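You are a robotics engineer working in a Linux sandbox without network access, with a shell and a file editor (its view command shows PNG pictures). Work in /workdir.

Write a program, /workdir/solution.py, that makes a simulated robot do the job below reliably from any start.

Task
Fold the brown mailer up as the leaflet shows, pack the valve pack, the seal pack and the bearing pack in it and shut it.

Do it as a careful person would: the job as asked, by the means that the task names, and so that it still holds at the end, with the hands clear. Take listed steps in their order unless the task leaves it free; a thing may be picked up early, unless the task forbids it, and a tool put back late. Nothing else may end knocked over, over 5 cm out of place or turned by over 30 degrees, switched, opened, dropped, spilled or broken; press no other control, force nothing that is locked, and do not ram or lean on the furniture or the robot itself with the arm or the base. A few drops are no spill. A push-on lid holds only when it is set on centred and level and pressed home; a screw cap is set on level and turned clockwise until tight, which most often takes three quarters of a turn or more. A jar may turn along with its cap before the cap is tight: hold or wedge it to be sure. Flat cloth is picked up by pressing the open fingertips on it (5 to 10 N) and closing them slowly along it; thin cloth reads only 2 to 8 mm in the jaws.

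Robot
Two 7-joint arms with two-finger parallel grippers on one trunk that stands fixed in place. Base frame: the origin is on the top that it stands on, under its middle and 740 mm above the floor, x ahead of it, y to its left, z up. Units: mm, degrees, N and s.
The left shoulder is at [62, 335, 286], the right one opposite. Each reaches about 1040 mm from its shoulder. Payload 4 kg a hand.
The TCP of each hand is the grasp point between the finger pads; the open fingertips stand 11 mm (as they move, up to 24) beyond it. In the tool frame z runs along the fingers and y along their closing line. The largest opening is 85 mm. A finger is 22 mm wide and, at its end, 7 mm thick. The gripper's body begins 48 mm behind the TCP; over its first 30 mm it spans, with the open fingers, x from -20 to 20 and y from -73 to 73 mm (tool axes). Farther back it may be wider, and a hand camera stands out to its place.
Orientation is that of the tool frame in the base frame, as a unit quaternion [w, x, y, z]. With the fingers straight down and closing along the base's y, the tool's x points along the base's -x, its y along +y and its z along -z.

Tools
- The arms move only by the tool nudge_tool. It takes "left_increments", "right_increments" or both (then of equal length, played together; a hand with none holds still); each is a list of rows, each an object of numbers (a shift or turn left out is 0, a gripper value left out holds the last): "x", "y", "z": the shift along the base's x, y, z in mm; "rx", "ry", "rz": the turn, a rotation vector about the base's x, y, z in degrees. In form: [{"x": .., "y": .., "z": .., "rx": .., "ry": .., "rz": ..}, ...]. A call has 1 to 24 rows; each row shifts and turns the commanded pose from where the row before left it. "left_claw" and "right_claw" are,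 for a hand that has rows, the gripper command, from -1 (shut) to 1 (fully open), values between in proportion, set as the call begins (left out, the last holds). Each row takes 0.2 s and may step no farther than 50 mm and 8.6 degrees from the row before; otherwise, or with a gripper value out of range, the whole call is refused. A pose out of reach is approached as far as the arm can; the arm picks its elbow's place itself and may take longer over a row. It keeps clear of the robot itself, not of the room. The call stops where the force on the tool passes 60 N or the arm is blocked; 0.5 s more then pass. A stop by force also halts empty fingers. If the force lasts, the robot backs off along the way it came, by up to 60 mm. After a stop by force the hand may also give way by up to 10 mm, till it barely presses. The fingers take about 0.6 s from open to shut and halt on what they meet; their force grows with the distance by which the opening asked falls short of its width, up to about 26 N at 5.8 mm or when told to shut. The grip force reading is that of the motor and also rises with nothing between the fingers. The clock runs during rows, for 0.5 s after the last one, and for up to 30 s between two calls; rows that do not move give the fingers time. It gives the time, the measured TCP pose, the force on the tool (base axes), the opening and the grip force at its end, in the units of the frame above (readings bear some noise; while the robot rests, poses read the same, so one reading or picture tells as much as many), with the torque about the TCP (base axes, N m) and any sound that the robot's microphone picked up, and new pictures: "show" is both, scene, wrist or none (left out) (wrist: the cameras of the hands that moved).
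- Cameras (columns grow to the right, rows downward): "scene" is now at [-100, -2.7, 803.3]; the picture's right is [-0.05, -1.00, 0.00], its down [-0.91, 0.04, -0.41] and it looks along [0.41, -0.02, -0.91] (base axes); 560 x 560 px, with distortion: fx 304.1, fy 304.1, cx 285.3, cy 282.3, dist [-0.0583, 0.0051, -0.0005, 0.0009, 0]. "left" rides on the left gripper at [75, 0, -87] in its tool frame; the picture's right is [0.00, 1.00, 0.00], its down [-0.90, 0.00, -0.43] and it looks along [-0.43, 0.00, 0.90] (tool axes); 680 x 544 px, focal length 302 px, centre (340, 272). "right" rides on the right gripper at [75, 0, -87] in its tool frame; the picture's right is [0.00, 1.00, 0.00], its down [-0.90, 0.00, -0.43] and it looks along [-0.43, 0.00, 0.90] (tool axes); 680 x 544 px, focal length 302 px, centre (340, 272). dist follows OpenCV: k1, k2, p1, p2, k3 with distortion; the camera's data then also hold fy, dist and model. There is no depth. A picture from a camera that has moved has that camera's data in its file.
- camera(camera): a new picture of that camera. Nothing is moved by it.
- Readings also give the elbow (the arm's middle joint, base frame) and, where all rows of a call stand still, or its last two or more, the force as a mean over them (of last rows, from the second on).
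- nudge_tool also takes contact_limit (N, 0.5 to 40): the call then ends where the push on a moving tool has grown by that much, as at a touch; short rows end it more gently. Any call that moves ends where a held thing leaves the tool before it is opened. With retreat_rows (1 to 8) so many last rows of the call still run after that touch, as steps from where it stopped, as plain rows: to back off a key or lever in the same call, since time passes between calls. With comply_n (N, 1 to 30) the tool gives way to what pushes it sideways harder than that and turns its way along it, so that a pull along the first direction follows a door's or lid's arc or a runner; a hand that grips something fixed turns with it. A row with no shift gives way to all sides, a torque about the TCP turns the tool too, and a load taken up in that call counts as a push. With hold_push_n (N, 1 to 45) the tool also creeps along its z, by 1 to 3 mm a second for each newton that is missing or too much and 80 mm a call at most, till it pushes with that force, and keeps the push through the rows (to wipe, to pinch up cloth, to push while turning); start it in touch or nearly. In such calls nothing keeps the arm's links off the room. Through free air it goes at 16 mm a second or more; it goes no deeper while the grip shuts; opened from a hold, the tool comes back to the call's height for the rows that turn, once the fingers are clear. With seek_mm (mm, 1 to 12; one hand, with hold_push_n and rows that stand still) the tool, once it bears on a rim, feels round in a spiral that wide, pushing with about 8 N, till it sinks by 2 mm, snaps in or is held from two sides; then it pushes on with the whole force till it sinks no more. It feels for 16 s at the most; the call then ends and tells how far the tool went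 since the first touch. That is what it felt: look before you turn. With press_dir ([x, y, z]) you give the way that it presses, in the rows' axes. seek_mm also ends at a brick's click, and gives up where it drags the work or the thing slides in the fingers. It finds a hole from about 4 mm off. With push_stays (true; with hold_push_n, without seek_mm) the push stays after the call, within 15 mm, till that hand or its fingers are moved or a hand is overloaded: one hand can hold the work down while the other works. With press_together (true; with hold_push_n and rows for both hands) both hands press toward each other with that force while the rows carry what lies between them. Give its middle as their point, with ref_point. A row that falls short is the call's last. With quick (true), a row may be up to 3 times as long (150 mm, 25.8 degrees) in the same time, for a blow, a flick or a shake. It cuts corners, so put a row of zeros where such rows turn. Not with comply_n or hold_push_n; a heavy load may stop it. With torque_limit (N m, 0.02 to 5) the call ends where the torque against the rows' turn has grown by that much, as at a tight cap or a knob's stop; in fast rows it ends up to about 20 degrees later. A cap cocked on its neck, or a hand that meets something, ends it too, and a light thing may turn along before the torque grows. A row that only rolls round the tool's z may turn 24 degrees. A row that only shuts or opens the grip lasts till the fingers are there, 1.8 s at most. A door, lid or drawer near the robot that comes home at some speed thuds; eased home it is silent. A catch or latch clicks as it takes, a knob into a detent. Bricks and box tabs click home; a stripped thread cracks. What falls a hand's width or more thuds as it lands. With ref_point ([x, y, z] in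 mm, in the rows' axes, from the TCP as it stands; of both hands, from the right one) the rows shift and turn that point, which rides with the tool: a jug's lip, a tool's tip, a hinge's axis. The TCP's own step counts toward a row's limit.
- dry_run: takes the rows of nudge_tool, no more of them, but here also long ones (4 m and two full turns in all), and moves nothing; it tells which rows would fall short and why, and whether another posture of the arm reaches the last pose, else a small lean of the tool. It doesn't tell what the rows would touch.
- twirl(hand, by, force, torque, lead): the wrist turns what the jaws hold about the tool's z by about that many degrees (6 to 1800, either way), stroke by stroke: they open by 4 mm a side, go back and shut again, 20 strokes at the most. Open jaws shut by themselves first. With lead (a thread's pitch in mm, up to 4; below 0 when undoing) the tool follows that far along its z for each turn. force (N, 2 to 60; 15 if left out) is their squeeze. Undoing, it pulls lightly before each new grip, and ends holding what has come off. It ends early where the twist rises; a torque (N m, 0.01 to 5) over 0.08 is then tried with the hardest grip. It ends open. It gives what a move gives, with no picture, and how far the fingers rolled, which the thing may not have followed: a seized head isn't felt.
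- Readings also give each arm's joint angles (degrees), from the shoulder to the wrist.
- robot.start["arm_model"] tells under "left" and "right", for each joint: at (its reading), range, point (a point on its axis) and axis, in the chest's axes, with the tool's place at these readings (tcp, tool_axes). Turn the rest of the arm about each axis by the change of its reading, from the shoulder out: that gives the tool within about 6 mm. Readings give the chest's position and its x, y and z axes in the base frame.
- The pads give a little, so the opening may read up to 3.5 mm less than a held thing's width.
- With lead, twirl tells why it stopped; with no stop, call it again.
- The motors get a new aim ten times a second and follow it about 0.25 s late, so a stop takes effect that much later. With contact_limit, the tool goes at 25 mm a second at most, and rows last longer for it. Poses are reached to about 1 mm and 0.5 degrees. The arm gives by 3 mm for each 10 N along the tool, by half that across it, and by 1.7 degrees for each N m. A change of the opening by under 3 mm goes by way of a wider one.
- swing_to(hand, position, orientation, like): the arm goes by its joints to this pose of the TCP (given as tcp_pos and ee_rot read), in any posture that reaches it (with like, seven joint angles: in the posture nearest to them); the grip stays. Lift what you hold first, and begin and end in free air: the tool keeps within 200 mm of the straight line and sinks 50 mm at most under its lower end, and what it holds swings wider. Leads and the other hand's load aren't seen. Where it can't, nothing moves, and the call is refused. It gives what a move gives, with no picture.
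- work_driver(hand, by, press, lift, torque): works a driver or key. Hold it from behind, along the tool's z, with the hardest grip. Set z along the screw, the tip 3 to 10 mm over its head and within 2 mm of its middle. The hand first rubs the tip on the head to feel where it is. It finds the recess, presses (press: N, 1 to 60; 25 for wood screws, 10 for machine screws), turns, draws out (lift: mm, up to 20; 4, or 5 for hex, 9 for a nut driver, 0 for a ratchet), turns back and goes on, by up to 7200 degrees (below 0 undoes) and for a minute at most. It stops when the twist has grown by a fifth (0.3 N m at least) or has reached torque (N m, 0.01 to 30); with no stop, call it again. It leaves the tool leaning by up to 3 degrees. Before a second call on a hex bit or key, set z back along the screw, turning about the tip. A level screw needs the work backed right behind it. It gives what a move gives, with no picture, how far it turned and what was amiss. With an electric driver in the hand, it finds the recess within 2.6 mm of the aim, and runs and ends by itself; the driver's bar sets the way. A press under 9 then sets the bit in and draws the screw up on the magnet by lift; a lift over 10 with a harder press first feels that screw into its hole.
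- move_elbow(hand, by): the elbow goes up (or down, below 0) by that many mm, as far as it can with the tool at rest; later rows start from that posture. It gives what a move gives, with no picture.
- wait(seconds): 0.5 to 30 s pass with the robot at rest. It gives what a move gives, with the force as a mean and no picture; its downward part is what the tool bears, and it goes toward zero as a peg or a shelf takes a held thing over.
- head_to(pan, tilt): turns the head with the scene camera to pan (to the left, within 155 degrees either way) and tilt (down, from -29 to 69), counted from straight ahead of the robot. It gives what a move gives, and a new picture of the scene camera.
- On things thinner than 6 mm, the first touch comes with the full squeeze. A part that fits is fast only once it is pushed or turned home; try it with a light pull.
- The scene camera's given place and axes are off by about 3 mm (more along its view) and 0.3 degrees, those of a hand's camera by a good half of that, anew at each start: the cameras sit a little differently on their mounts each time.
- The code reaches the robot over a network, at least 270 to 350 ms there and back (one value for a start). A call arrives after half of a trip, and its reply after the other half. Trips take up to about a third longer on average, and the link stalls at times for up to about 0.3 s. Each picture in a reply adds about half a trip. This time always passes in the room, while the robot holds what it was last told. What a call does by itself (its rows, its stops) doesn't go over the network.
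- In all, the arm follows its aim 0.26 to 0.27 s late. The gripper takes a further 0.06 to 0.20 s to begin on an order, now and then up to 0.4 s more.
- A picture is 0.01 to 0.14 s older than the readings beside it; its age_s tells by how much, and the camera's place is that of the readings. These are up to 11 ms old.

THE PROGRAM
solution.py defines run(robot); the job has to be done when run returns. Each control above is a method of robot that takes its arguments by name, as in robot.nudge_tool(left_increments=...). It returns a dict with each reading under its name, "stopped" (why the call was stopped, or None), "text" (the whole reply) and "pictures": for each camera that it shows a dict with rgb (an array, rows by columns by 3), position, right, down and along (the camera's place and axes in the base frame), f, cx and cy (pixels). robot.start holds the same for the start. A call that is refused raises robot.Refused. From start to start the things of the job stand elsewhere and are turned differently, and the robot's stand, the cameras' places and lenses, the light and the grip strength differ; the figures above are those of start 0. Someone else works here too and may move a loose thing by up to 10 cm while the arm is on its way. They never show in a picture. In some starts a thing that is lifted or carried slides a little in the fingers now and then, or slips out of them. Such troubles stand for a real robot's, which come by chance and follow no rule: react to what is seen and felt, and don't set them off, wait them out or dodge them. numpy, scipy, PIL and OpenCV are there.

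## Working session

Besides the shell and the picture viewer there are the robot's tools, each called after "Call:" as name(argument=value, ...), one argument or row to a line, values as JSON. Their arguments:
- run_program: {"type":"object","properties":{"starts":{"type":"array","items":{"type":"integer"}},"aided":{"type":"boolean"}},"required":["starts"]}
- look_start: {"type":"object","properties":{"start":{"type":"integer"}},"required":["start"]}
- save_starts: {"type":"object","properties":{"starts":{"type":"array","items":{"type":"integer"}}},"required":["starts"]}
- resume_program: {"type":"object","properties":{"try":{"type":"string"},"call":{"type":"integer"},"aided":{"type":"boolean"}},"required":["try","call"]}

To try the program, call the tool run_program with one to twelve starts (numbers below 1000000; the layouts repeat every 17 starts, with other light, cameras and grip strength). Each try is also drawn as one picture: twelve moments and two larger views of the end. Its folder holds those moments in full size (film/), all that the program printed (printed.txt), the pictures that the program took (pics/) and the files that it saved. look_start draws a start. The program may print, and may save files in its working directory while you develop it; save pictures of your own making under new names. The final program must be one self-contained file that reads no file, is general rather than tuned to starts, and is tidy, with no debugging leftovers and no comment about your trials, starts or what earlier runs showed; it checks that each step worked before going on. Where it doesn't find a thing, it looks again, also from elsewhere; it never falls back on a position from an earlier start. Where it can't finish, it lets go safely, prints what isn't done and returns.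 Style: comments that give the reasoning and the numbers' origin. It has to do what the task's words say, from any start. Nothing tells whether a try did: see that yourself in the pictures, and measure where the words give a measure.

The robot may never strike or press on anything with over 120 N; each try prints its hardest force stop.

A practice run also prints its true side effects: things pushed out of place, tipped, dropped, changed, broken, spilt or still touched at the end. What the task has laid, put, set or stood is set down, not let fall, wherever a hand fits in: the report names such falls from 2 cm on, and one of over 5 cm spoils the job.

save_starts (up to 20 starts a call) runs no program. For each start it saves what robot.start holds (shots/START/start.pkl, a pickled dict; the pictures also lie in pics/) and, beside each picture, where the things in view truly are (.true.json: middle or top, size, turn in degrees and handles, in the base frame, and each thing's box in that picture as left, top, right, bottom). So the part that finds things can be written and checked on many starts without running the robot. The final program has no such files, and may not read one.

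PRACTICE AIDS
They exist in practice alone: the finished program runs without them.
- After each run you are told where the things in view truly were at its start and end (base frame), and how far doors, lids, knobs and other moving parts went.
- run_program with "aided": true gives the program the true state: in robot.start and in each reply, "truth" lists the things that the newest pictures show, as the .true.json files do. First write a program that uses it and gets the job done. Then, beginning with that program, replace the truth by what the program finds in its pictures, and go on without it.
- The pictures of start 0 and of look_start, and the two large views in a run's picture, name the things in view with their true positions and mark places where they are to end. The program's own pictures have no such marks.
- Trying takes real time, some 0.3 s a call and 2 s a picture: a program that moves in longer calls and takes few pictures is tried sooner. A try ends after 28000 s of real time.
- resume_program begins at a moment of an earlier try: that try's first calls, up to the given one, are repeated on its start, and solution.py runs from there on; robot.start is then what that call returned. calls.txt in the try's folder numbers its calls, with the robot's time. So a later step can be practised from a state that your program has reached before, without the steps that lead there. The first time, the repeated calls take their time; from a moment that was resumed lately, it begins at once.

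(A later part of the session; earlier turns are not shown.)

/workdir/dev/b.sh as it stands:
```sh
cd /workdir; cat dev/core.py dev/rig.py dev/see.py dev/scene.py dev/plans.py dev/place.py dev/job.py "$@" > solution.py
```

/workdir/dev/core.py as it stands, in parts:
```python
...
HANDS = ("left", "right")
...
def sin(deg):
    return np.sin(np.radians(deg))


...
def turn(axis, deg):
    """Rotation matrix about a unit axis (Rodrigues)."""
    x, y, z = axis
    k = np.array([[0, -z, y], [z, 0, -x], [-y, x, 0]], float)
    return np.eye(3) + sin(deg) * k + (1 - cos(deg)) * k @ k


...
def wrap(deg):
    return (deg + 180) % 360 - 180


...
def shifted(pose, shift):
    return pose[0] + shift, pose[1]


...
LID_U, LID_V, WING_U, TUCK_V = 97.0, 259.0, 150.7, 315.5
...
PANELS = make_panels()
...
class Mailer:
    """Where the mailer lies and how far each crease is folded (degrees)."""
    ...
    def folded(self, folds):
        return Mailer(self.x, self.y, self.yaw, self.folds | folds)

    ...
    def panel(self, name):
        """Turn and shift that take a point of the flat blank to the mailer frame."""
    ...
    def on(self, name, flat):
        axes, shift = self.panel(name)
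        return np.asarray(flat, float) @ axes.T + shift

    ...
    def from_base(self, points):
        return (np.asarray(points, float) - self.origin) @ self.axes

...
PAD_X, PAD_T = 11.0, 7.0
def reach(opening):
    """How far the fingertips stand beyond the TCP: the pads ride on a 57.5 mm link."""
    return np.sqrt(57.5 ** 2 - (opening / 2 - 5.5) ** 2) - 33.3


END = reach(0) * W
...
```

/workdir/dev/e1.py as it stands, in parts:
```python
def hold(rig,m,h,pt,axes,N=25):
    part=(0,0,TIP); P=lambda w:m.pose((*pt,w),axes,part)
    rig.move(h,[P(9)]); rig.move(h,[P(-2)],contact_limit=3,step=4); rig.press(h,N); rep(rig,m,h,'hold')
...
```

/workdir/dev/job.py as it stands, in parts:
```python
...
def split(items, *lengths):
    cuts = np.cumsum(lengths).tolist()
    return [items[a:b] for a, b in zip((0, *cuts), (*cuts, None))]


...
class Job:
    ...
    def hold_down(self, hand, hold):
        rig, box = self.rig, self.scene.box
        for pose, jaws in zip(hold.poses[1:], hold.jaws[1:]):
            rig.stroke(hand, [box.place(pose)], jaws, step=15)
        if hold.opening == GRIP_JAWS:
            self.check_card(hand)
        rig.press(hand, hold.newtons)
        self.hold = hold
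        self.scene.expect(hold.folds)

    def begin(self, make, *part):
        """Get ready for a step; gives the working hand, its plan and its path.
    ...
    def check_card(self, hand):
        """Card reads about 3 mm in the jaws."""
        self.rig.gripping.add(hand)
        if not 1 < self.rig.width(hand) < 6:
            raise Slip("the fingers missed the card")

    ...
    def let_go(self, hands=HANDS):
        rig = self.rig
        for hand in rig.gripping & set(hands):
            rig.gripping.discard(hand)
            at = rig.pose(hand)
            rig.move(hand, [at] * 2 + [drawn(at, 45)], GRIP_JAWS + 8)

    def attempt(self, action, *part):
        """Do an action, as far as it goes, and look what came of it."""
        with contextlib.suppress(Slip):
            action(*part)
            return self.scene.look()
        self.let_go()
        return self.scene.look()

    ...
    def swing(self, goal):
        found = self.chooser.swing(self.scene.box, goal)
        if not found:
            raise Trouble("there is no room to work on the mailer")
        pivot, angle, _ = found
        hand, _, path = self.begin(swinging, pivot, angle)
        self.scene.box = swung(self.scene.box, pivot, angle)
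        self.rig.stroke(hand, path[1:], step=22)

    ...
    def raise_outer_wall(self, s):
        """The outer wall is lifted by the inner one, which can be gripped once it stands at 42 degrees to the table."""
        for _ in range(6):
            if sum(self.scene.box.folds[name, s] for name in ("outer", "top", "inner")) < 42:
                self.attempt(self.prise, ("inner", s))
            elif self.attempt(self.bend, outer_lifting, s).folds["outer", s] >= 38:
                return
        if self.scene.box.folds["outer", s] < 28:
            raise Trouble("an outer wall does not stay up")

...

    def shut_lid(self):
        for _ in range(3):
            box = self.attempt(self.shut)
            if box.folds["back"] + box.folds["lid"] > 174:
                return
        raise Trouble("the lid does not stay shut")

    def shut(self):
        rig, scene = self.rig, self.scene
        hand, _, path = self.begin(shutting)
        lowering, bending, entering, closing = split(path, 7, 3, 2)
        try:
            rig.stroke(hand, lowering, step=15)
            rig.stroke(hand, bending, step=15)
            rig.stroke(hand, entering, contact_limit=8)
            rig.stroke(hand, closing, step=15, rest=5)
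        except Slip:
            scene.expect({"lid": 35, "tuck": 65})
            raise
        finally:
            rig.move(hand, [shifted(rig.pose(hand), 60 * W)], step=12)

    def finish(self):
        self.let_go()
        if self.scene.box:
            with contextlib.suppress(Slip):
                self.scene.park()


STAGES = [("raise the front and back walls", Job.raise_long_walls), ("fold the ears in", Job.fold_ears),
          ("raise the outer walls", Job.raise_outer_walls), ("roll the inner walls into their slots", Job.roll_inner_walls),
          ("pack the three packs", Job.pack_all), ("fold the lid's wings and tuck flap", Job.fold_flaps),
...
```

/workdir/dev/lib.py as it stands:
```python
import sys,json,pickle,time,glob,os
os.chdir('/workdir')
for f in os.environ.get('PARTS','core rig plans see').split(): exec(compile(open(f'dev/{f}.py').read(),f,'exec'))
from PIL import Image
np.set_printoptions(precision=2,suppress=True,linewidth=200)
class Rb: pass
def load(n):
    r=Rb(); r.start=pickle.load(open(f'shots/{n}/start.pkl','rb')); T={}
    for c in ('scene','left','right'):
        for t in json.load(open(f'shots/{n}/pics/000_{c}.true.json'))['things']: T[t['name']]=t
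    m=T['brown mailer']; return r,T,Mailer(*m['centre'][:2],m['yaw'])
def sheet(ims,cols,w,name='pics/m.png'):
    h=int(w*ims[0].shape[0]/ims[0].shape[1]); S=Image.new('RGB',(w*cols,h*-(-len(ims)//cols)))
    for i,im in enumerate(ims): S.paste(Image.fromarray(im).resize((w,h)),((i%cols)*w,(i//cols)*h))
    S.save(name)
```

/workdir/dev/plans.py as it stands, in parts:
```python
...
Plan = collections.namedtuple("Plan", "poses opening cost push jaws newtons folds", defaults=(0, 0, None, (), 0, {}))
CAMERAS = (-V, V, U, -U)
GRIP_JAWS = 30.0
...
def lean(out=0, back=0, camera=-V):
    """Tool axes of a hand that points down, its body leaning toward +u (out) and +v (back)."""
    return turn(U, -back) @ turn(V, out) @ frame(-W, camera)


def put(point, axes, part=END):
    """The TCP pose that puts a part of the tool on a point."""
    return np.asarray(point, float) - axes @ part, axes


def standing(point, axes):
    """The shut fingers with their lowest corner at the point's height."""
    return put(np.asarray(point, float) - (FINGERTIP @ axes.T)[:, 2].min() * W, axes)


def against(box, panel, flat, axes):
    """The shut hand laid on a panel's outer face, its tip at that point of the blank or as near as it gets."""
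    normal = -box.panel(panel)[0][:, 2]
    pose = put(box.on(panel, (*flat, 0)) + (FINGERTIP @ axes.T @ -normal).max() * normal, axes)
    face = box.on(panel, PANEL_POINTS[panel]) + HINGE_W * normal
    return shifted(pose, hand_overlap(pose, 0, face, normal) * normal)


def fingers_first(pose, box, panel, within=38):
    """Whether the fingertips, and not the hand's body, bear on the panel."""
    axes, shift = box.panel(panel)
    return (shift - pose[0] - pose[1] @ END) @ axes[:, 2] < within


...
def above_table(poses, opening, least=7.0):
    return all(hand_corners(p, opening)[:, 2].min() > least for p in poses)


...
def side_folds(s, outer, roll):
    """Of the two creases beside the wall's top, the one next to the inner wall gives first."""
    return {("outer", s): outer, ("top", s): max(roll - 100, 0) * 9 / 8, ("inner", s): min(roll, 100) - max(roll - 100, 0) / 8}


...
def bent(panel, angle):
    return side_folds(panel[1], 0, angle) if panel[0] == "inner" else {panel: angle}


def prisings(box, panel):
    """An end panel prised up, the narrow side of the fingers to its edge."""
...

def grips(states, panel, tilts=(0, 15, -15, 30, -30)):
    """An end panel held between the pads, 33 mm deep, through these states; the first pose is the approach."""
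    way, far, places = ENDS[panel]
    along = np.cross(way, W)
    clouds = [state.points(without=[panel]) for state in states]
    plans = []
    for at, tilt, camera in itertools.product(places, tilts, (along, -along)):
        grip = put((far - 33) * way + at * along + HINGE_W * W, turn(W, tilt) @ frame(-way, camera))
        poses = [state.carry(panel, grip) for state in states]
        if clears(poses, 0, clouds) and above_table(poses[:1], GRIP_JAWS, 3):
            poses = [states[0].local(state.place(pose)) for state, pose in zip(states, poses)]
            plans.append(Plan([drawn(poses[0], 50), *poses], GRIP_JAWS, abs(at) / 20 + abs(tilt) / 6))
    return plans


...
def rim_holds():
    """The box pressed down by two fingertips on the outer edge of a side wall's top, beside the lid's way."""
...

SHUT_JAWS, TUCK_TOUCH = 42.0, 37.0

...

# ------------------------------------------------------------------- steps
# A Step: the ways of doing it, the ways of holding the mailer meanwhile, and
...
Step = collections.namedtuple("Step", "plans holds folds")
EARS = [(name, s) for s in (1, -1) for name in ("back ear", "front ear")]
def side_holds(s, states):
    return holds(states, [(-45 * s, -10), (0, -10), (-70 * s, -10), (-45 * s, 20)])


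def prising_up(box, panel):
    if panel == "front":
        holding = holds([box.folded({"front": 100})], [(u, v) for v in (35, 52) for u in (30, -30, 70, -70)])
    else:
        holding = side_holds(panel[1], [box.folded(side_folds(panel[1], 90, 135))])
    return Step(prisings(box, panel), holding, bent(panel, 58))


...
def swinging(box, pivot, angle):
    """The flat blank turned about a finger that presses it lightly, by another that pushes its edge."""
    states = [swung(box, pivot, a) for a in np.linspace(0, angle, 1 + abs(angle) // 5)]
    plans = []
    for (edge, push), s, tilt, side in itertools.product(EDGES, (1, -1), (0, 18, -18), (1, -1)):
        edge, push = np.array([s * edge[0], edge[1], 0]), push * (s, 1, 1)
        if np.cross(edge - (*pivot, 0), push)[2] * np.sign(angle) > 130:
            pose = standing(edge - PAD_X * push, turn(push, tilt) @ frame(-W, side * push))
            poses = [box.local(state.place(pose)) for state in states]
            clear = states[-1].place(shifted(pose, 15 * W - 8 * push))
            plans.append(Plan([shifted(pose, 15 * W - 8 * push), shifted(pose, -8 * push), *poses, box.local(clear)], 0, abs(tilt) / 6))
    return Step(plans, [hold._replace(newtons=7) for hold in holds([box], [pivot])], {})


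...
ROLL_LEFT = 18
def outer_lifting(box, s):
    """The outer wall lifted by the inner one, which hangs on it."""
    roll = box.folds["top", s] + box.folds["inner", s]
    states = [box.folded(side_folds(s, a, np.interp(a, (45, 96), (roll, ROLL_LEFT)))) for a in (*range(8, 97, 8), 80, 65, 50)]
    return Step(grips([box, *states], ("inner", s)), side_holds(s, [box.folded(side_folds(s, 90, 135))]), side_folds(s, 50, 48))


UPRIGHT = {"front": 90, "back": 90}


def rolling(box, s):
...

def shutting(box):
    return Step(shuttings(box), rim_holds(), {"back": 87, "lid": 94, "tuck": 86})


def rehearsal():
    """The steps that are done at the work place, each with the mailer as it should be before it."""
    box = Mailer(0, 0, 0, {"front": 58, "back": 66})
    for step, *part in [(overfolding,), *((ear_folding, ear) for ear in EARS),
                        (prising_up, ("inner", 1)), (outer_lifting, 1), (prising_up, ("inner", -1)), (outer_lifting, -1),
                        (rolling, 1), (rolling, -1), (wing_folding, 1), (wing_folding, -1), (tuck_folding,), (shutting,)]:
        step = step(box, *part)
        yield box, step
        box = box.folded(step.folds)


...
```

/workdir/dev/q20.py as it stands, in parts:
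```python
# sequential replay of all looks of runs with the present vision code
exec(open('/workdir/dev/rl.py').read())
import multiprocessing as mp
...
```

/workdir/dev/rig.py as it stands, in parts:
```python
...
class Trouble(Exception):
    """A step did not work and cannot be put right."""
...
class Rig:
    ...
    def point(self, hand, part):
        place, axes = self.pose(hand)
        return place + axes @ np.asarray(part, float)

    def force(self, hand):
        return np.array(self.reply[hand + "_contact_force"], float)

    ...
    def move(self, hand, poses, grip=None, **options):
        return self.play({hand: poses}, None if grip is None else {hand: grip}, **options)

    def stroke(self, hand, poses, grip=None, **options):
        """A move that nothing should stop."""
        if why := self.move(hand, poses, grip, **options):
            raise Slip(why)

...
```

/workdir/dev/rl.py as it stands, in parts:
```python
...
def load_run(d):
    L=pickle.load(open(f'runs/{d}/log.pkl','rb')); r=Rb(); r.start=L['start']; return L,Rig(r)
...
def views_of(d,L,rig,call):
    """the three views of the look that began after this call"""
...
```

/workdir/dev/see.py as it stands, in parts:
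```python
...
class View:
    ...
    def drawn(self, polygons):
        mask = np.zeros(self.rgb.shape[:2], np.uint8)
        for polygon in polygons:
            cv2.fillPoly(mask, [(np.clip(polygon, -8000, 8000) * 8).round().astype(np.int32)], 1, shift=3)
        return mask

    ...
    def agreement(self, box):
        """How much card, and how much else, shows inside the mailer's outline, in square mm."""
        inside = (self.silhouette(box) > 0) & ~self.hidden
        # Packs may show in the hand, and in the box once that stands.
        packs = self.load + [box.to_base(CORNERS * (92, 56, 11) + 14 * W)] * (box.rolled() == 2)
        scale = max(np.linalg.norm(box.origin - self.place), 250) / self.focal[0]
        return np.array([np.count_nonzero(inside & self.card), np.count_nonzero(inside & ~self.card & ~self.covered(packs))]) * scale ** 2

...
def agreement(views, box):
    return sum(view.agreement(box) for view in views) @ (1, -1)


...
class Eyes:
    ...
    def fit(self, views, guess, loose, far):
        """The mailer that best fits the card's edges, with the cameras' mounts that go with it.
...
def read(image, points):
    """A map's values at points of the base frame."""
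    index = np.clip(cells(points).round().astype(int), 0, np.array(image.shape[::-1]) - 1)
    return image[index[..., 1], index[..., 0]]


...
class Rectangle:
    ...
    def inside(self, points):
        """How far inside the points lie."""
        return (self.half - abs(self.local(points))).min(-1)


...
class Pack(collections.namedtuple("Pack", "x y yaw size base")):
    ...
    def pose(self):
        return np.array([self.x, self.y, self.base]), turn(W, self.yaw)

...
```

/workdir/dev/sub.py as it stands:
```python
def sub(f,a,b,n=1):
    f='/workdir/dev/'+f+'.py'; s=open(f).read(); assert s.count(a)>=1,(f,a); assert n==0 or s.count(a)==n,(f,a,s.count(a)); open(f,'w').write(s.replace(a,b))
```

```bash
cd /workdir; awk '/^swing \[54/{c=1} c' runs/050_start6/log.txt | cut -c1-200 | head -16; grep -h "^places" runs/050_start*/log.txt; for s in 0 1 3 4 5 9 10 12 16; do echo -n "$s: "; grep -h "^  look" runs/050_start$s/log.txt | awk '{print $3}' | uniq | sed -n '1p;4p;8p;12p;16p;20p' | tr '\n' ' '; echo; done
```

```text
swing [54 187s]
    [55 220s] l[-93.  97.  20.] F[ 0.1 -0.3 -0.1] w0.0
    [56 224s] l[-179.  -23.   94.] F[-0.6 -0.   0.3] w0.0 r[ 65. 196.  20.] F[ 0.   0.  -0.9] w0.2
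    [57 228s] l[-215.  -81.   17.] F[0.1 0.1 0.1] w0.0 r[-0. 31. 19.] F[0.3 0.3 0.7] w0.2
  way[57 228s] 0 left lean(18,-0,+v)@[-215.  -81.   17.] hold lean(-0,-12,+v)@[ 0. 30.  6.]
  look[60 229s] (98,-84,236) shift 0 edges 167 stray 0.023 n1 cpu 0.5  | err 1.2
    [61 232s] r[ 0. 30.  6.] F[-0.   0.9  0. ] w0.2
    [62 234s] r[-0. 30.  5.] F[ 1.4 -1.1  6.6] w0.2
  look[65 235s] (98,-84,236) shift 0 edges 159 stray 0.018 n1 cpu 0.5  | err 1.3
    [67 245s] l[-215.  -81.   17.] F[0.2 0.2 0. ] w0.0
  look[70 246s] (224,-136,108) shift 106 edges 12 stray 0.082 n3 cpu 5.2  | err 266.8
prise front [70 246s]
  route slow 5 {'right': array([356., -66.,  38.]), 'left': array([ 157., -127.,   40.])}
    [71 263s] r[65. 85. 18.] F[-0.3 -0.2 -0.1] w0.2
    [72 268s] l[ 287. -331.  267.] F[-1.1 -0.7  0.4] w0.0 r[ 69. -66.  89.] F[-0.1  0.7 -0.5] w0.2
    elbow [73 271s] left 105 -> 18 2.6s tool 0.1 
places [254. -21.  82.] [345   0  90] [390.  -0.  90.] cpu 36
places [286.  81.  69.] [345   0  90] [390.  -0.  90.] cpu 35
places [ 186. -153.  275.] [345   0  90] [360. -35.  60.] cpu 42
places [266. -61. 105.] [345   0  90] [390.  -0.  90.] cpu 36
places [ 248. -281.  110.] [345   0  90] [390.  -0.  90.] cpu 37
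places [221. 332. 111.] [345   0  90] [390.  -0.  90.] cpu 34
places [188.  92. 100.] [345   0  90] [390.  -0.  90.] cpu 35
places [252. 397. 200.] [285 240  78] [329. 374. 153.] cpu 62
places [ 129. -138.  268.] [325  40  78] [398. 168.  63.] cpu 76
places [157.  -6. 109.] [345   0  90] [390.  -0.  90.] cpu 36
0: (254,-21,82) (389,1,90) (341,-5,94) (342,-4,94) (344,-1,93) (344,-9,93) 
1: (286,82,69) (288,79,69) (344,-1,90) (345,0,91) (345,-0,90) (346,1,90) 
3: (221,332,111) (389,-1,90) (342,1,90) (343,1,90) (343,-0,90) (344,1,89) 
4: (188,93,100) (188,94,100) (346,-2,90) (346,-1,91) (347,-1,91) (347,2,90) 
5: (252,398,200) (253,401,200) (269,363,198) (281,239,78) (281,241,78) (285,263,76) 
9: (157,-5,109) (156,-5,109) (344,-1,90) (347,-1,90) (375,-64,81) (364,-72,85) 
10: (185,-153,275) (291,23,117) (359,-35,60) (343,-3,90) (344,-2,90) (345,-1,90) 
12: (266,-61,105) (387,-2,91) (344,-2,90) (343,-3,91) (343,-2,92) (344,-2,91) 
16: (248,-284,110) (249,-286,110) (388,-1,90) (345,-1,90) (342,-2,91) (343,-1,91) 
```

```bash
cd /workdir; python3 - <<'E'
from PIL import Image
import glob
f=sorted(glob.glob('runs/050_start6/pics/*scene.png')); print([x.split('/')[-1][:3] for x in f][:22])
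E
sed -n 64,68p runs/050_start6/calls.txt
```

```text
['000', '002', '003', '004', '005', '006', '009', '016', '034', '046', '053', '059', '064', '071', '076', '081', '096', '099', '105', '108', '112', '116']
64 235.8 s camera
65 236.4 s camera
66 242.7 s nudge_tool
67 245.1 s nudge_tool
68 246.4 s head_to
```

```bash
cd /workdir; python3 - <<'E'
exec(open('/workdir/dev/rl.py').read())
L,rig=load_run('050_start6')
for c,n,k,x in L['replies']:
    if c in (51,65,66,67) and n=='nudge_tool':
        rig.reply=x; print(c,len(k.get('left_increments',k.get('right_increments'))),x['time_s'],[(h,rig.point(h,END).round(1),rig.force(h)) for h in HANDS],x['text'][:150].replace('\n',' '))
ims=[np.array(Image.open(f'runs/050_start6/pics/{n}_scene.png').convert('RGB')) for n in ('064','071','076','081')][1:]
sheet(ims,3,520)
E
cat /tmp/q20a.txt
```

```text
51 23 185.3 [('left', array([230.8, -61.9,   6.9]), array([-1.7, -0.5,  7.9])), ('right', array([ 225.5, -246.7,   19. ]), array([-0.7,  0.4,  0.8]))] time_s: 185.3 left_tcp_pos: [221.8, -61.5, 29.1] left_ee_rot: [0.192, 0.017, 0.981, -0.005] left_contact_force: [-1.7, -0.5, 7.9] left_still pressing 
66 24 242.7 [('left', array([ 334.8, -213.1,    3.9]), array([-0.2,  1.8,  2. ])), ('right', array([ 123.6, -100.3,    5.1]), array([0.8, 0.1, 6.7]))] time_s: 242.7 left_tcp_pos: [330.5, -207.2, 26.7] left_ee_rot: [0.048, -0.311, 0.938, -0.147] left_contact_force: [-0.2, 1.8, 2.0] left_torque: [0.01,
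67 7 245.1 [('left', array([ 257.3, -301.6,   17. ]), array([-0.2,  0.2,  0. ])), ('right', array([ 123.4, -100.3,    5.1]), array([ 0.4, -1.4,  7.6]))] time_s: 245.1 left_tcp_pos: [256.6, -294.2, 39.8] left_ee_rot: [0.006, -0.057, 0.986, -0.157] left_contact_force: [-0.2, 0.2, 0.0] left_torque: [-0.01
```

View /workdir/pics/m.png

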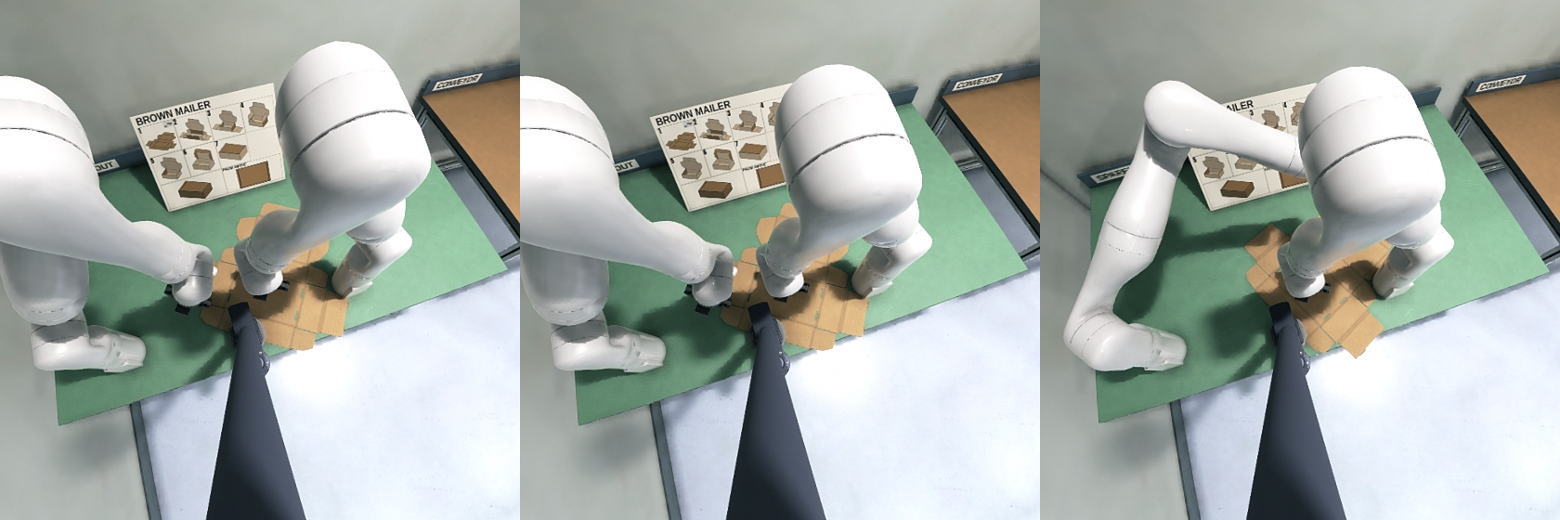

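```bash
sleep 200; cat /tmp/q20a.txt
```

```text
(no output)
```

```bash
cd /workdir; python3 - <<'E'
exec(open('dev/sub.py').read())
# --- grips with wider jaws
sub('plans','''def grips(states, panel, tilts=(0, 15, -15, 30, -30)):''','''def grips(states, panel, tilts=(0, 15, -15, 30, -30), jaws=GRIP_JAWS):''')
sub('plans','above_table(poses[:1], GRIP_JAWS, 3)','above_table(poses[:1], jaws, 3)')
sub('plans','plans.append(Plan([drawn(poses[0], 50), *poses], GRIP_JAWS, abs(at)','plans.append(Plan([drawn(poses[0], 50), *poses], jaws, abs(at)')
sub('plans','''    """The outer wall lifted by the inner one, which hangs on it."""
    roll = box.folds["top", s] + box.folds["inner", s]
    states = [box.folded(side_folds(s, a, np.interp(a, (45, 96), (roll, ROLL_LEFT)))) for a in (*range(8, 97, 8), 80, 65, 50)]
    return Step(grips([box, *states], ("inner", s)), side_holds(s, [box.folded(side_folds(s, 90, 135))]), side_folds(s, 50, 48))
''','''    """The outer wall lifted by the inner one, which hangs on it.

    Wide jaws take in an inner wall that is up to 18 degrees flatter than the grip, and so the hand stays off the table."""
    outer = box.folds["outer", s]
    roll = max(box.folds["top", s] + box.folds["inner", s], 58 - outer)
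    states = [box.folded(side_folds(s, max(a, outer), np.interp(a, (45, 96), (roll, ROLL_LEFT)))) for a in (*range(0, 97, 8), 80, 65, 50)]
    holding = side_holds(s, [box.folded(side_folds(s, 90, 135))])
    return Step(grips(states, ("inner", s), jaws=52.0), holding, side_folds(s, 47, 46))
''')
sub('plans','return Step(prisings(box, panel), holding, bent(panel, 58))','return Step(prisings(box, panel), holding, bent(panel, 58 if panel == "front" else 48))')
# --- lid
s=open('dev/plans.py').read()
a=s.index('SHUT_JAWS, TUCK_TOUCH'); b=s.index('# ------------------------------------------------------------------- steps')
s=s[:a]+'''def lid_down(box):
    """How far the lid is down from upright; the back wall's own lean counts too."""
    return box.folds["back"] + box.folds["lid"] - 90


def with_lid(box, down):
    return box.folded({"lid": down + 90 - box.folds["back"]})


def lid_pushes(box, down, rest):
    """The lid pushed so far down by the shut fingers on its outside, and let up again to where it will rest."""
    angles = (lid_down(box) - 12, *np.linspace(lid_down(box), down, 9), (down + rest) / 2, rest - 12)
    plans = []
    for u, out, back, camera in itertools.product((0, 35, -35), (0, 14, -14), (0, 12), CAMERAS):
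        poses = [against(with_lid(box, a), "lid", (u, LID_V - 24), lean(out, back * (1 - a / 45), camera)) for a in angles]
        if fingers_first(poses[1], box, "lid"):
            plans.append(Plan(poses, 0, abs(u) / 20 + abs(out) / 4))
    return plans


SHUT_JAWS, TUCK_TOUCH = 52.0, 37.0


def shuttings(box):
    """The half-shut lid with its corner between the open fingers: one presses the lid, the other bends the tuck flap in.

    The flap has to be past 103 degrees to get behind the front wall; the arm's give costs some 12
    more. It swings clear of that wall up to a lid angle of 60. Then the hand rocks back over the lid's finger."""
    lid, tuck = lid_down(box), box.folds["tuck"]
    way = [(lid - 8, tuck - 5), *zip(np.linspace(min(lid + 3, 58), np.clip(lid + 8, 53, 60), 6), np.linspace(tuck + 6, 120, 6)),
           (63, 120), (70, 120)]
    half, tips = SHUT_JAWS / 2, reach(SHUT_JAWS)
    plans = []
    for u, out, most, camera in itertools.product((0, 30, -30), (0, 12, -12), (10, -2), (U, -U)):
        poses = []
        for lid, tuck in way:
            state = with_lid(box, lid).folded({"tuck": tuck})
            back = 90 - lid - np.degrees(np.arcsin(TUCK_TOUCH * sin(tuck) / SHUT_JAWS))
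            axes = turn(U, -min(back, most)) @ lean(out, 0, camera)
            side = np.sign(axes[1, 1])
            ends = np.array([(x, -side * (half + y), tips) for x in (-PAD_X, PAD_X) for y in (0, PAD_T)])
            normal = state.panel("tuck")[0][:, 2]
            depth = ends @ axes.T @ normal
            point = state.on("tuck", (u, LID_V + TUCK_TOUCH, 0)) - (depth.max() - depth[::2].mean()) * normal
            poses.append(put(point, axes, ends[::2].mean(0)))
        for lid, from_corner, back in ((72, 48, -6), (76, 38, 6), (81, 34, 8), (86, 34, 6), (90, 34, 3), (93, 34, 2)):
            point = with_lid(box, lid).on("lid", (u, LID_V - from_corner, -PAD_X * sin(abs(out))))
            poses.append(put(point, turn(U, -back) @ lean(out, 0, camera), (0, side * half, tips)))
        cost = abs(u) / 12 + abs(out) / 2 + (10 - most) / 6
        plans.append(Plan([shifted(poses[0], 15 * W), *poses], SHUT_JAWS, cost))
    return plans


'''+s[b:]
open('dev/plans.py','w').write(s)
sub('plans','''def shutting(box):
    return Step(shuttings(box), rim_holds(), {"back": 87, "lid": 94, "tuck": 86})
''','''def lid_lowering(box, down=82, rest=45):
    """At 82 degrees the wings are in and the tuck flap is just over the front wall."""
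    return Step(lid_pushes(box, down, rest), rim_holds(), {"lid": with_lid(box, rest).folds["lid"]})


def shutting(box):
    return Step(shuttings(box), rim_holds(), {"lid": with_lid(box, 91).folds["lid"], "tuck": 88})
''')
sub('plans','(tuck_folding,), (shutting,)]','(tuck_folding,), (lid_lowering,), (shutting,)]')
sub('plans','''            pose = standing(edge - PAD_X * push, turn''','''            pose = standing(edge - PAD_X * push - 1.5 * W, turn''')
sub('plans','hold._replace(newtons=7)','hold._replace(newtons=10)')
E
cat > /tmp/t.py <<'E'
exec(open('/workdir/dev/lib2.py').read())
np.set_printoptions(precision=0,suppress=True,linewidth=200)
st=list(rehearsal())
for b,s in st[-2:]+st[6:7]: print(len(s.plans),len(s.holds),s.folds)
b,s=st[-1]; p=s.plans[0]
for q in p.poses:
    t=[q[0]+q[1]@(0,k*SHUT_JAWS/2,reach(SHUT_JAWS)) for k in (1,-1)]; t.sort(key=lambda a:a[1]); print('front',t[0][1:],'rear',t[1][1:],round(np.degrees(np.arcsin(-q[1][1,2]))),end=' | ')
print(); b,s=st[-2]
for q in s.plans[0].poses: print((q[0]+q[1]@END)[1:],end='')
E
python3 /tmp/t.py; cat /tmp/q20a.txt
```

```text
72 8 {'lid': 45}
36 8 {'lid': 91, 'tuck': 88}
9 105 {('outer', 1): 47, ('top', 1): 0.0, ('inner', 1): 46.0}
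front [-48. 186.] rear [  3. 177.] 10 | front [-48. 171.] rear [  3. 162.] 10 | front [-65. 140.] rear [-14. 137.] 4 | front [-64. 131.] rear [-12. 133.] -2 | front [-60. 123.] rear [ -9. 127.] -5 | front [-56. 116.] rear [ -4. 121.] -6 | front [-50. 110.] rear [  2. 114.] -5 | front [-43. 106.] rear [  9. 107.] -1 | front [-49.  86.] rear [ 2. 96.] -11 | front [-51.  72.] rear [-1. 88.] -18 | front [-63.  85.] rear [-11.  91.] -6 | front [-74.  93.] rear [-22.  88.] 6 | front [-79.  88.] rear [-28.  81.] 8 | front [-81.  78.] rear [-29.  72.] 6 | front [-81.  68.] rear [-29.  66.] 3 | front [-81.  62.] rear [-29.  61.] 2 | 
[120. 159.][ 93. 168.][ 68. 171.][ 48. 169.][ 27. 163.][  9. 153.][ -8. 140.][-22. 123.][-32. 103.][-38.  82.][-25. 117.][ 18. 159.]
```

```bash
cd /workdir; python3 - <<'E'
exec(open('dev/sub.py').read())
s=open('dev/job.py').read()
a=s.index('    def shut_lid(self):'); b=s.index('    def finish(self):')
s=s[:a]+'''    def shut_lid(self):
        """With its tuck flap outside the front wall the lid springs back to 60 degrees or less, so one that stays lower has it inside."""
        for _ in range(8):
            down = lid_down(self.scene.box)
            if down > 85:
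                return
            if down < 30:
                self.attempt(self.push_lid)
            elif down < 68:
                self.attempt(self.shut)
            else:
                self.attempt(self.push_lid, 94, 91)
        raise Trouble("the lid does not stay shut")

    def push_lid(self, *angles):
        hand, _, path = self.begin(lid_lowering, *angles)
        stopped = self.rig.move(hand, path[1:-2], step=15, rest=10, contact_limit=12)
        self.rig.stroke(hand, [shifted(self.rig.pose(hand), 20 * W)] if stopped else path[-2:])

    def shut(self):
        rig = self.rig
        hand, _, path = self.begin(shutting)
        bending, entering, closing = split(path, 8, 2)
        try:
            rig.stroke(hand, bending, step=15)
            rig.stroke(hand, entering, contact_limit=8)
            rig.stroke(hand, closing, step=15, rest=5)
        finally:
            rig.move(hand, [shifted(rig.pose(hand), 60 * W)], step=12)

'''+s[b:]
open('dev/job.py','w').write(s)
sub('job','''        if hold.opening == GRIP_JAWS:
            self.check_card(hand)''','''        if hold.opening and not hold.jaws[-1]:
            self.check_card(hand)''')
sub('job','rig.move(hand, [at] * 2 + [drawn(at, 45)], GRIP_JAWS + 8)','rig.move(hand, [at] * 2 + [drawn(at, 45)], GRIP_JAWS + 8)')
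sub('job','for name in ("outer", "top", "inner")) < 42:','for name in ("outer", "top", "inner")) < 40:')
sub('job','once it stands at 42 degrees','once it stands at 40 degrees')
sub('job','self.rig.stroke(hand, path[1:], step=22)','self.rig.stroke(hand, path[1:], step=15)')
E
sleep 120; cat /tmp/q20a.txt
```

```text
0500 37 109: w+0/56 | 138: w+0/56 | 162: i+33/51 w+0/56 | 181: w+0/56 | 188: w+0/56 | 214: i+39/46
0501 39 
0504 36 177: i+62/52 | 182: i+62/52
0509 50 204: back64/79 | 208: back64/79 | 213: back64/79 | 221: back64/79 | 227: back65/79 | 232: back65/79 | 240: o-25/48 i-73/41 back66/74 | 245: back66/74 | 249:[2.9 2. ]1 back65/74 | 257: o-31/47 i-64/40 | 265:[3.4 2. ]0 | 273: o-23/47 i-72/36 | 311: fe-112/76 lid3/-6 | 316: i+61/47 t+-14/0 | 320: fe+39/75 i+56/47 be+15/80
05010 43 
05012 40 223: i-50/43 | 235: back66/75 | 240: be-78/105 i+64/50 t+-15/0 back66/73 lid17/0 | 244: be+25/78
05016 39 274: i+81/74
0505 44 185: lid7/0 | 190: lid8/0 back64/71 | 204:[1.5 5.2]1 | 209:[-0.   6.1]2 | 214:[-0.4  5.4]2 | 219:[-1.   5.6]2 lid8/1 | 225:[-0.6  5.2]1 lid8/1 | 230:[-1.4  4.8]1 lid8/1 | 238: back60/69 | 245: back60/69 | 250: back59/69 | 258: back59/69 | 263: lid12/1 back61/69 i+36/44 o+55/47 | 268:[-0.7  4. ]1 lid11/1 i+26/44 o+61/47 | 278:[-0.4  4.5]1 i+22/44 o+64/47 | 281:[-0.5  4.6]1 i+19/44 o+65/47 | 284:[0.3 5.1]2 i+17/44 o+66
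0506 7 70:[-71.   80.4]-101
0503 63 402: tuck66/53 | 410: back22/85 lid84/22 tuck84/112 | 426:[-0.5 -3.9]-0
0514 29 355: lid7/0 | 377: tuck80/55 | 385: back23/85 lid83/-5 tuck86/58 | 389: back67/85 lid19/-7 tuck79/88 | 405: back22/85 w-110/97 lid84/-6 tuck10/58 | 409: back55/85 lid37/-6 tuck36/58 | 413: back77/85 lid5/-6 | 425: back28/85 w-115/97 lid79/-5 tuck12/58
n 427 pos mean 1.72 p95 3.1 >3.5: 14 >6: 2 yaw>2: 2 badfolds 88 cpu 1.7
```

```bash
cd /workdir; cat > dev/q21.py <<'E'
# fit from the truth: is the minimum itself biased?
exec(open('/workdir/dev/rl.py').read())
import multiprocessing as mp
np.set_printoptions(precision=1,suppress=True,linewidth=220)
def short(n): return n if isinstance(n,str) else ''.join(w[0] for w in n[0].split())+'+-'[n[1]<0]
def one(a):
    d,c=a.split(':'); L,rig=load_run(d); lk,eyes,views=views_of(d,L,rig,int(c)-3); T=Mailer(*lk['true'])
    loose={n:7 for n in PANELS if abs(T.folds[n])>8 and n not in EARS}|{'lid':3}
    f=eyes.fit(views,T,loose,1.5); b=f.box
    return f"{a[4:]} {T.from_base(b.origin)[:2]} {wrap(b.yaw-T.yaw):.1f} e{f.edges} s{f.stray:.3f} "+' '.join(f"{short(n)}{'' if n in lk['known'] else '?'}{b.folds[n]-T.folds[n]:+.0f}~{f.spread[n]:.0f}" for n in loose if abs(b.folds[n]-T.folds[n])>2.5 or f.spread[n]>3)+f" ag {agreement(views,b)-agreement(views,T):.0f} vs logged {agreement(views,Mailer(*lk['fit']))-agreement(views,T):.0f}"
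with mp.Pool(2) as p: print('\n'.join(p.map(one,sys.argv[1:],1)))
E
python3 dev/q21.py 050_start9:{204,213,227,240,257,273} 050_start5:{185,190,204,219,238,250,268,281} 050_start4:{177,182} 051_start4:{377,385,405} 050_start3:{402,410} 050_start12:{235,240}
```

```text
start9:204 [0.4 1. ] -0.3 e135 s0.016 back+0~7 i+-1~3 ag 1842 vs logged 1596
start9:213 [0.1 0.6] -0.4 e149 s0.019 back+0~7 ag 1551 vs logged 1023
start9:227 [1.2 1.4] -0.2 e265 s0.035  ag 6012 vs logged -6100
start9:240 [2.1 1.2] 0.3 e190 s0.021  ag 6821 vs logged 3064
start9:257 [2.2 1. ] 0.0 e218 s0.023  ag 5204 vs logged 2606
start9:273 [2.6 1.4] -0.0 e224 s0.023 lid?+3~2 ag 6970 vs logged 4646
start5:185 [0.7 1.3] 0.3 e247 s0.011 back-4~1 lid+6~1 ag 373 vs logged -1245
start5:190 [-0.3 -0.5] 0.5 e274 s0.012 back-5~1 lid+6~1 ag 973 vs logged -877
start5:204 [0.3 2.6] 0.8 e264 s0.007 back-4~1 lid+5~1 ag -2278 vs logged -14543
start5:219 [-0.4  1.2] 0.4 e222 s0.011  ag -357 vs logged -1276
start5:238 [-0.3  0.2] -0.4 e232 s0.015 back-3~1 lid?+5~1 ag 6027 vs logged 6397
start5:250 [-0.6  1.7] 0.6 e285 s0.009 back-4~1 lid?+6~1 ag 4089 vs logged 4111
start5:268 [0.3 0.5] 0.1 e224 s0.011 o++3~3 i++0~4 ag 48 vs logged 163
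start5:281 [-0.3  0.1] -0.1 e220 s0.010 i++1~4 ag -412 vs logged -899
start4:177 [ 1.2 -0.5] 0.5 e217 s0.028 o+-6~1 i++9~2 ag 2933 vs logged 2702
start4:182 [ 0.9 -0.5] 0.5 e203 s0.024 o+-5~2 i++9~2 ag -3543 vs logged -1023
start4:377 [2.2 0.1] 0.3 e263 s0.023 tuck-3~3 t++0~7 i++0~7 w+-1~7 o-?-2~5 t-+0~7 i-+0~7 w-+1~7 ag -344 vs logged -8
start4:385 [1.9 0.2] 0.1 e214 s0.018 tuck+2~7 t++0~7 i++0~7 w++0~7 t--0~7 i-+0~7 w--0~4 ag 425 vs logged -2169
start4:405 [1.4 0.3] -0.1 e206 s0.021 tuck+1~7 t++0~7 i++0~7 w++0~7 t--0~7 i-+0~7 w-+0~4 ag 19 vs logged -2303
start3:402 [-0.7 -0.7] -0.4 e323 s0.019 tuck-0~5 t++0~7 i++0~7 w+-1~7 t-?+3~5 i-+3~5 w--2~7 ag 1241 vs logged 1284
start3:410 [-0.6  0.1] 0.3 e394 s0.028 t++0~7 i++0~7 w++0~7 t--0~7 i-+0~7 ag 609 vs logged -17483
start12:235 [-0.1  0.7] -0.2 e358 s0.018 i-+2~4 ag 1259 vs logged 1521
start12:240 [ 0.3 -0.2] 0.0 e333 s0.019  ag 249 vs logged -514
```

```bash
cd /workdir; for s in 0 1 3 4 5 9 10 12 16; do echo -n "$s: "; awk '/^fold_ear/{e=$2;on=1;n=0} /^(prise|bend|roll|overfold)/{on=0} on&&/^    \[/{l[++n]=$0} on&&/^  look/&&n>=2&&l[n]~/w0\./&&l[n-1]~/w0\./&&p!=NR-1{ if (prevline~/^    \[/ && prev2~/^    \[/ && l[n-1]!~/ 3[0-9]\.[0-9]\] w/ && l[n]!~/ 3[0-9]\.[0-9]\] w/) {match(l[n-1],/F\[[^]]*\]/); printf "%s%s ", e, substr(l[n-1],RSTART+1,RLENGTH-1)} } {prev2=prevline; prevline=$0}' runs/050_start$s/log.txt | tr -s ' '; echo; done
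```

```text
0: be+[-0.7 -0.2 1. ] be+[ 2.4 -0.1 0.7] fe+[0.2 1.5 0.1] be-[-0.4 0.8 0.5] fe-[-0.5 1.2 0.6] 
1: be+[ 0.1 -0.5 0.4] fe+[-0.4 -0.2 0.2] be-[-0.5 -0.8 0. ] fe-[-0.5 0.6 0.8] 
3: be+[-1.1 0.8 0.9] fe+[-0. 1.3 -0.9] be-[-0.8 -0.2 0.5] fe-[ 0.1 0.5 -0.1] 
4: be+[ 0.6 -0.1 0.1] fe+[0.2 0.4 1.1] be-[-0.8 -0.6 -0.1] fe-[ 0.2 -0.1 0. ] 
5: be+[ 0.2 -0.2 -0.2] fe+[-0.3 0.3 0.9] be-[-17.7 0.5 16.7] be-[ 0.6 -1.3 -0.2] fe-[0.6 0.5 0.6] 
9: be+[ 0.8 -0.7 0.5] fe+[0.3 0.2 0.9] be-[-0.6 0.1 0.6] fe-[-0.5 -0. 1.4] 
10: be+[0.2 0.3 1. ] fe+[ 0.3 0.6 -0.1] be-[-0.3 -0.9 1.1] fe-[ 0.3 -0.3 0.3] 
12: be+[-0.8 -0.4 0.3] fe+[ 1.9 -0.1 0.5] be-[ 0.4 -1.3 0.1] fe-[-0.6 -0.1 0.5] 
16: be+[ 1. -0.3 1.3] fe+[ 0.4 -0.5 0.4] be-[ 0.1 -0.6 -0.2] fe-[-0.5 0.8 -0.5] 
```

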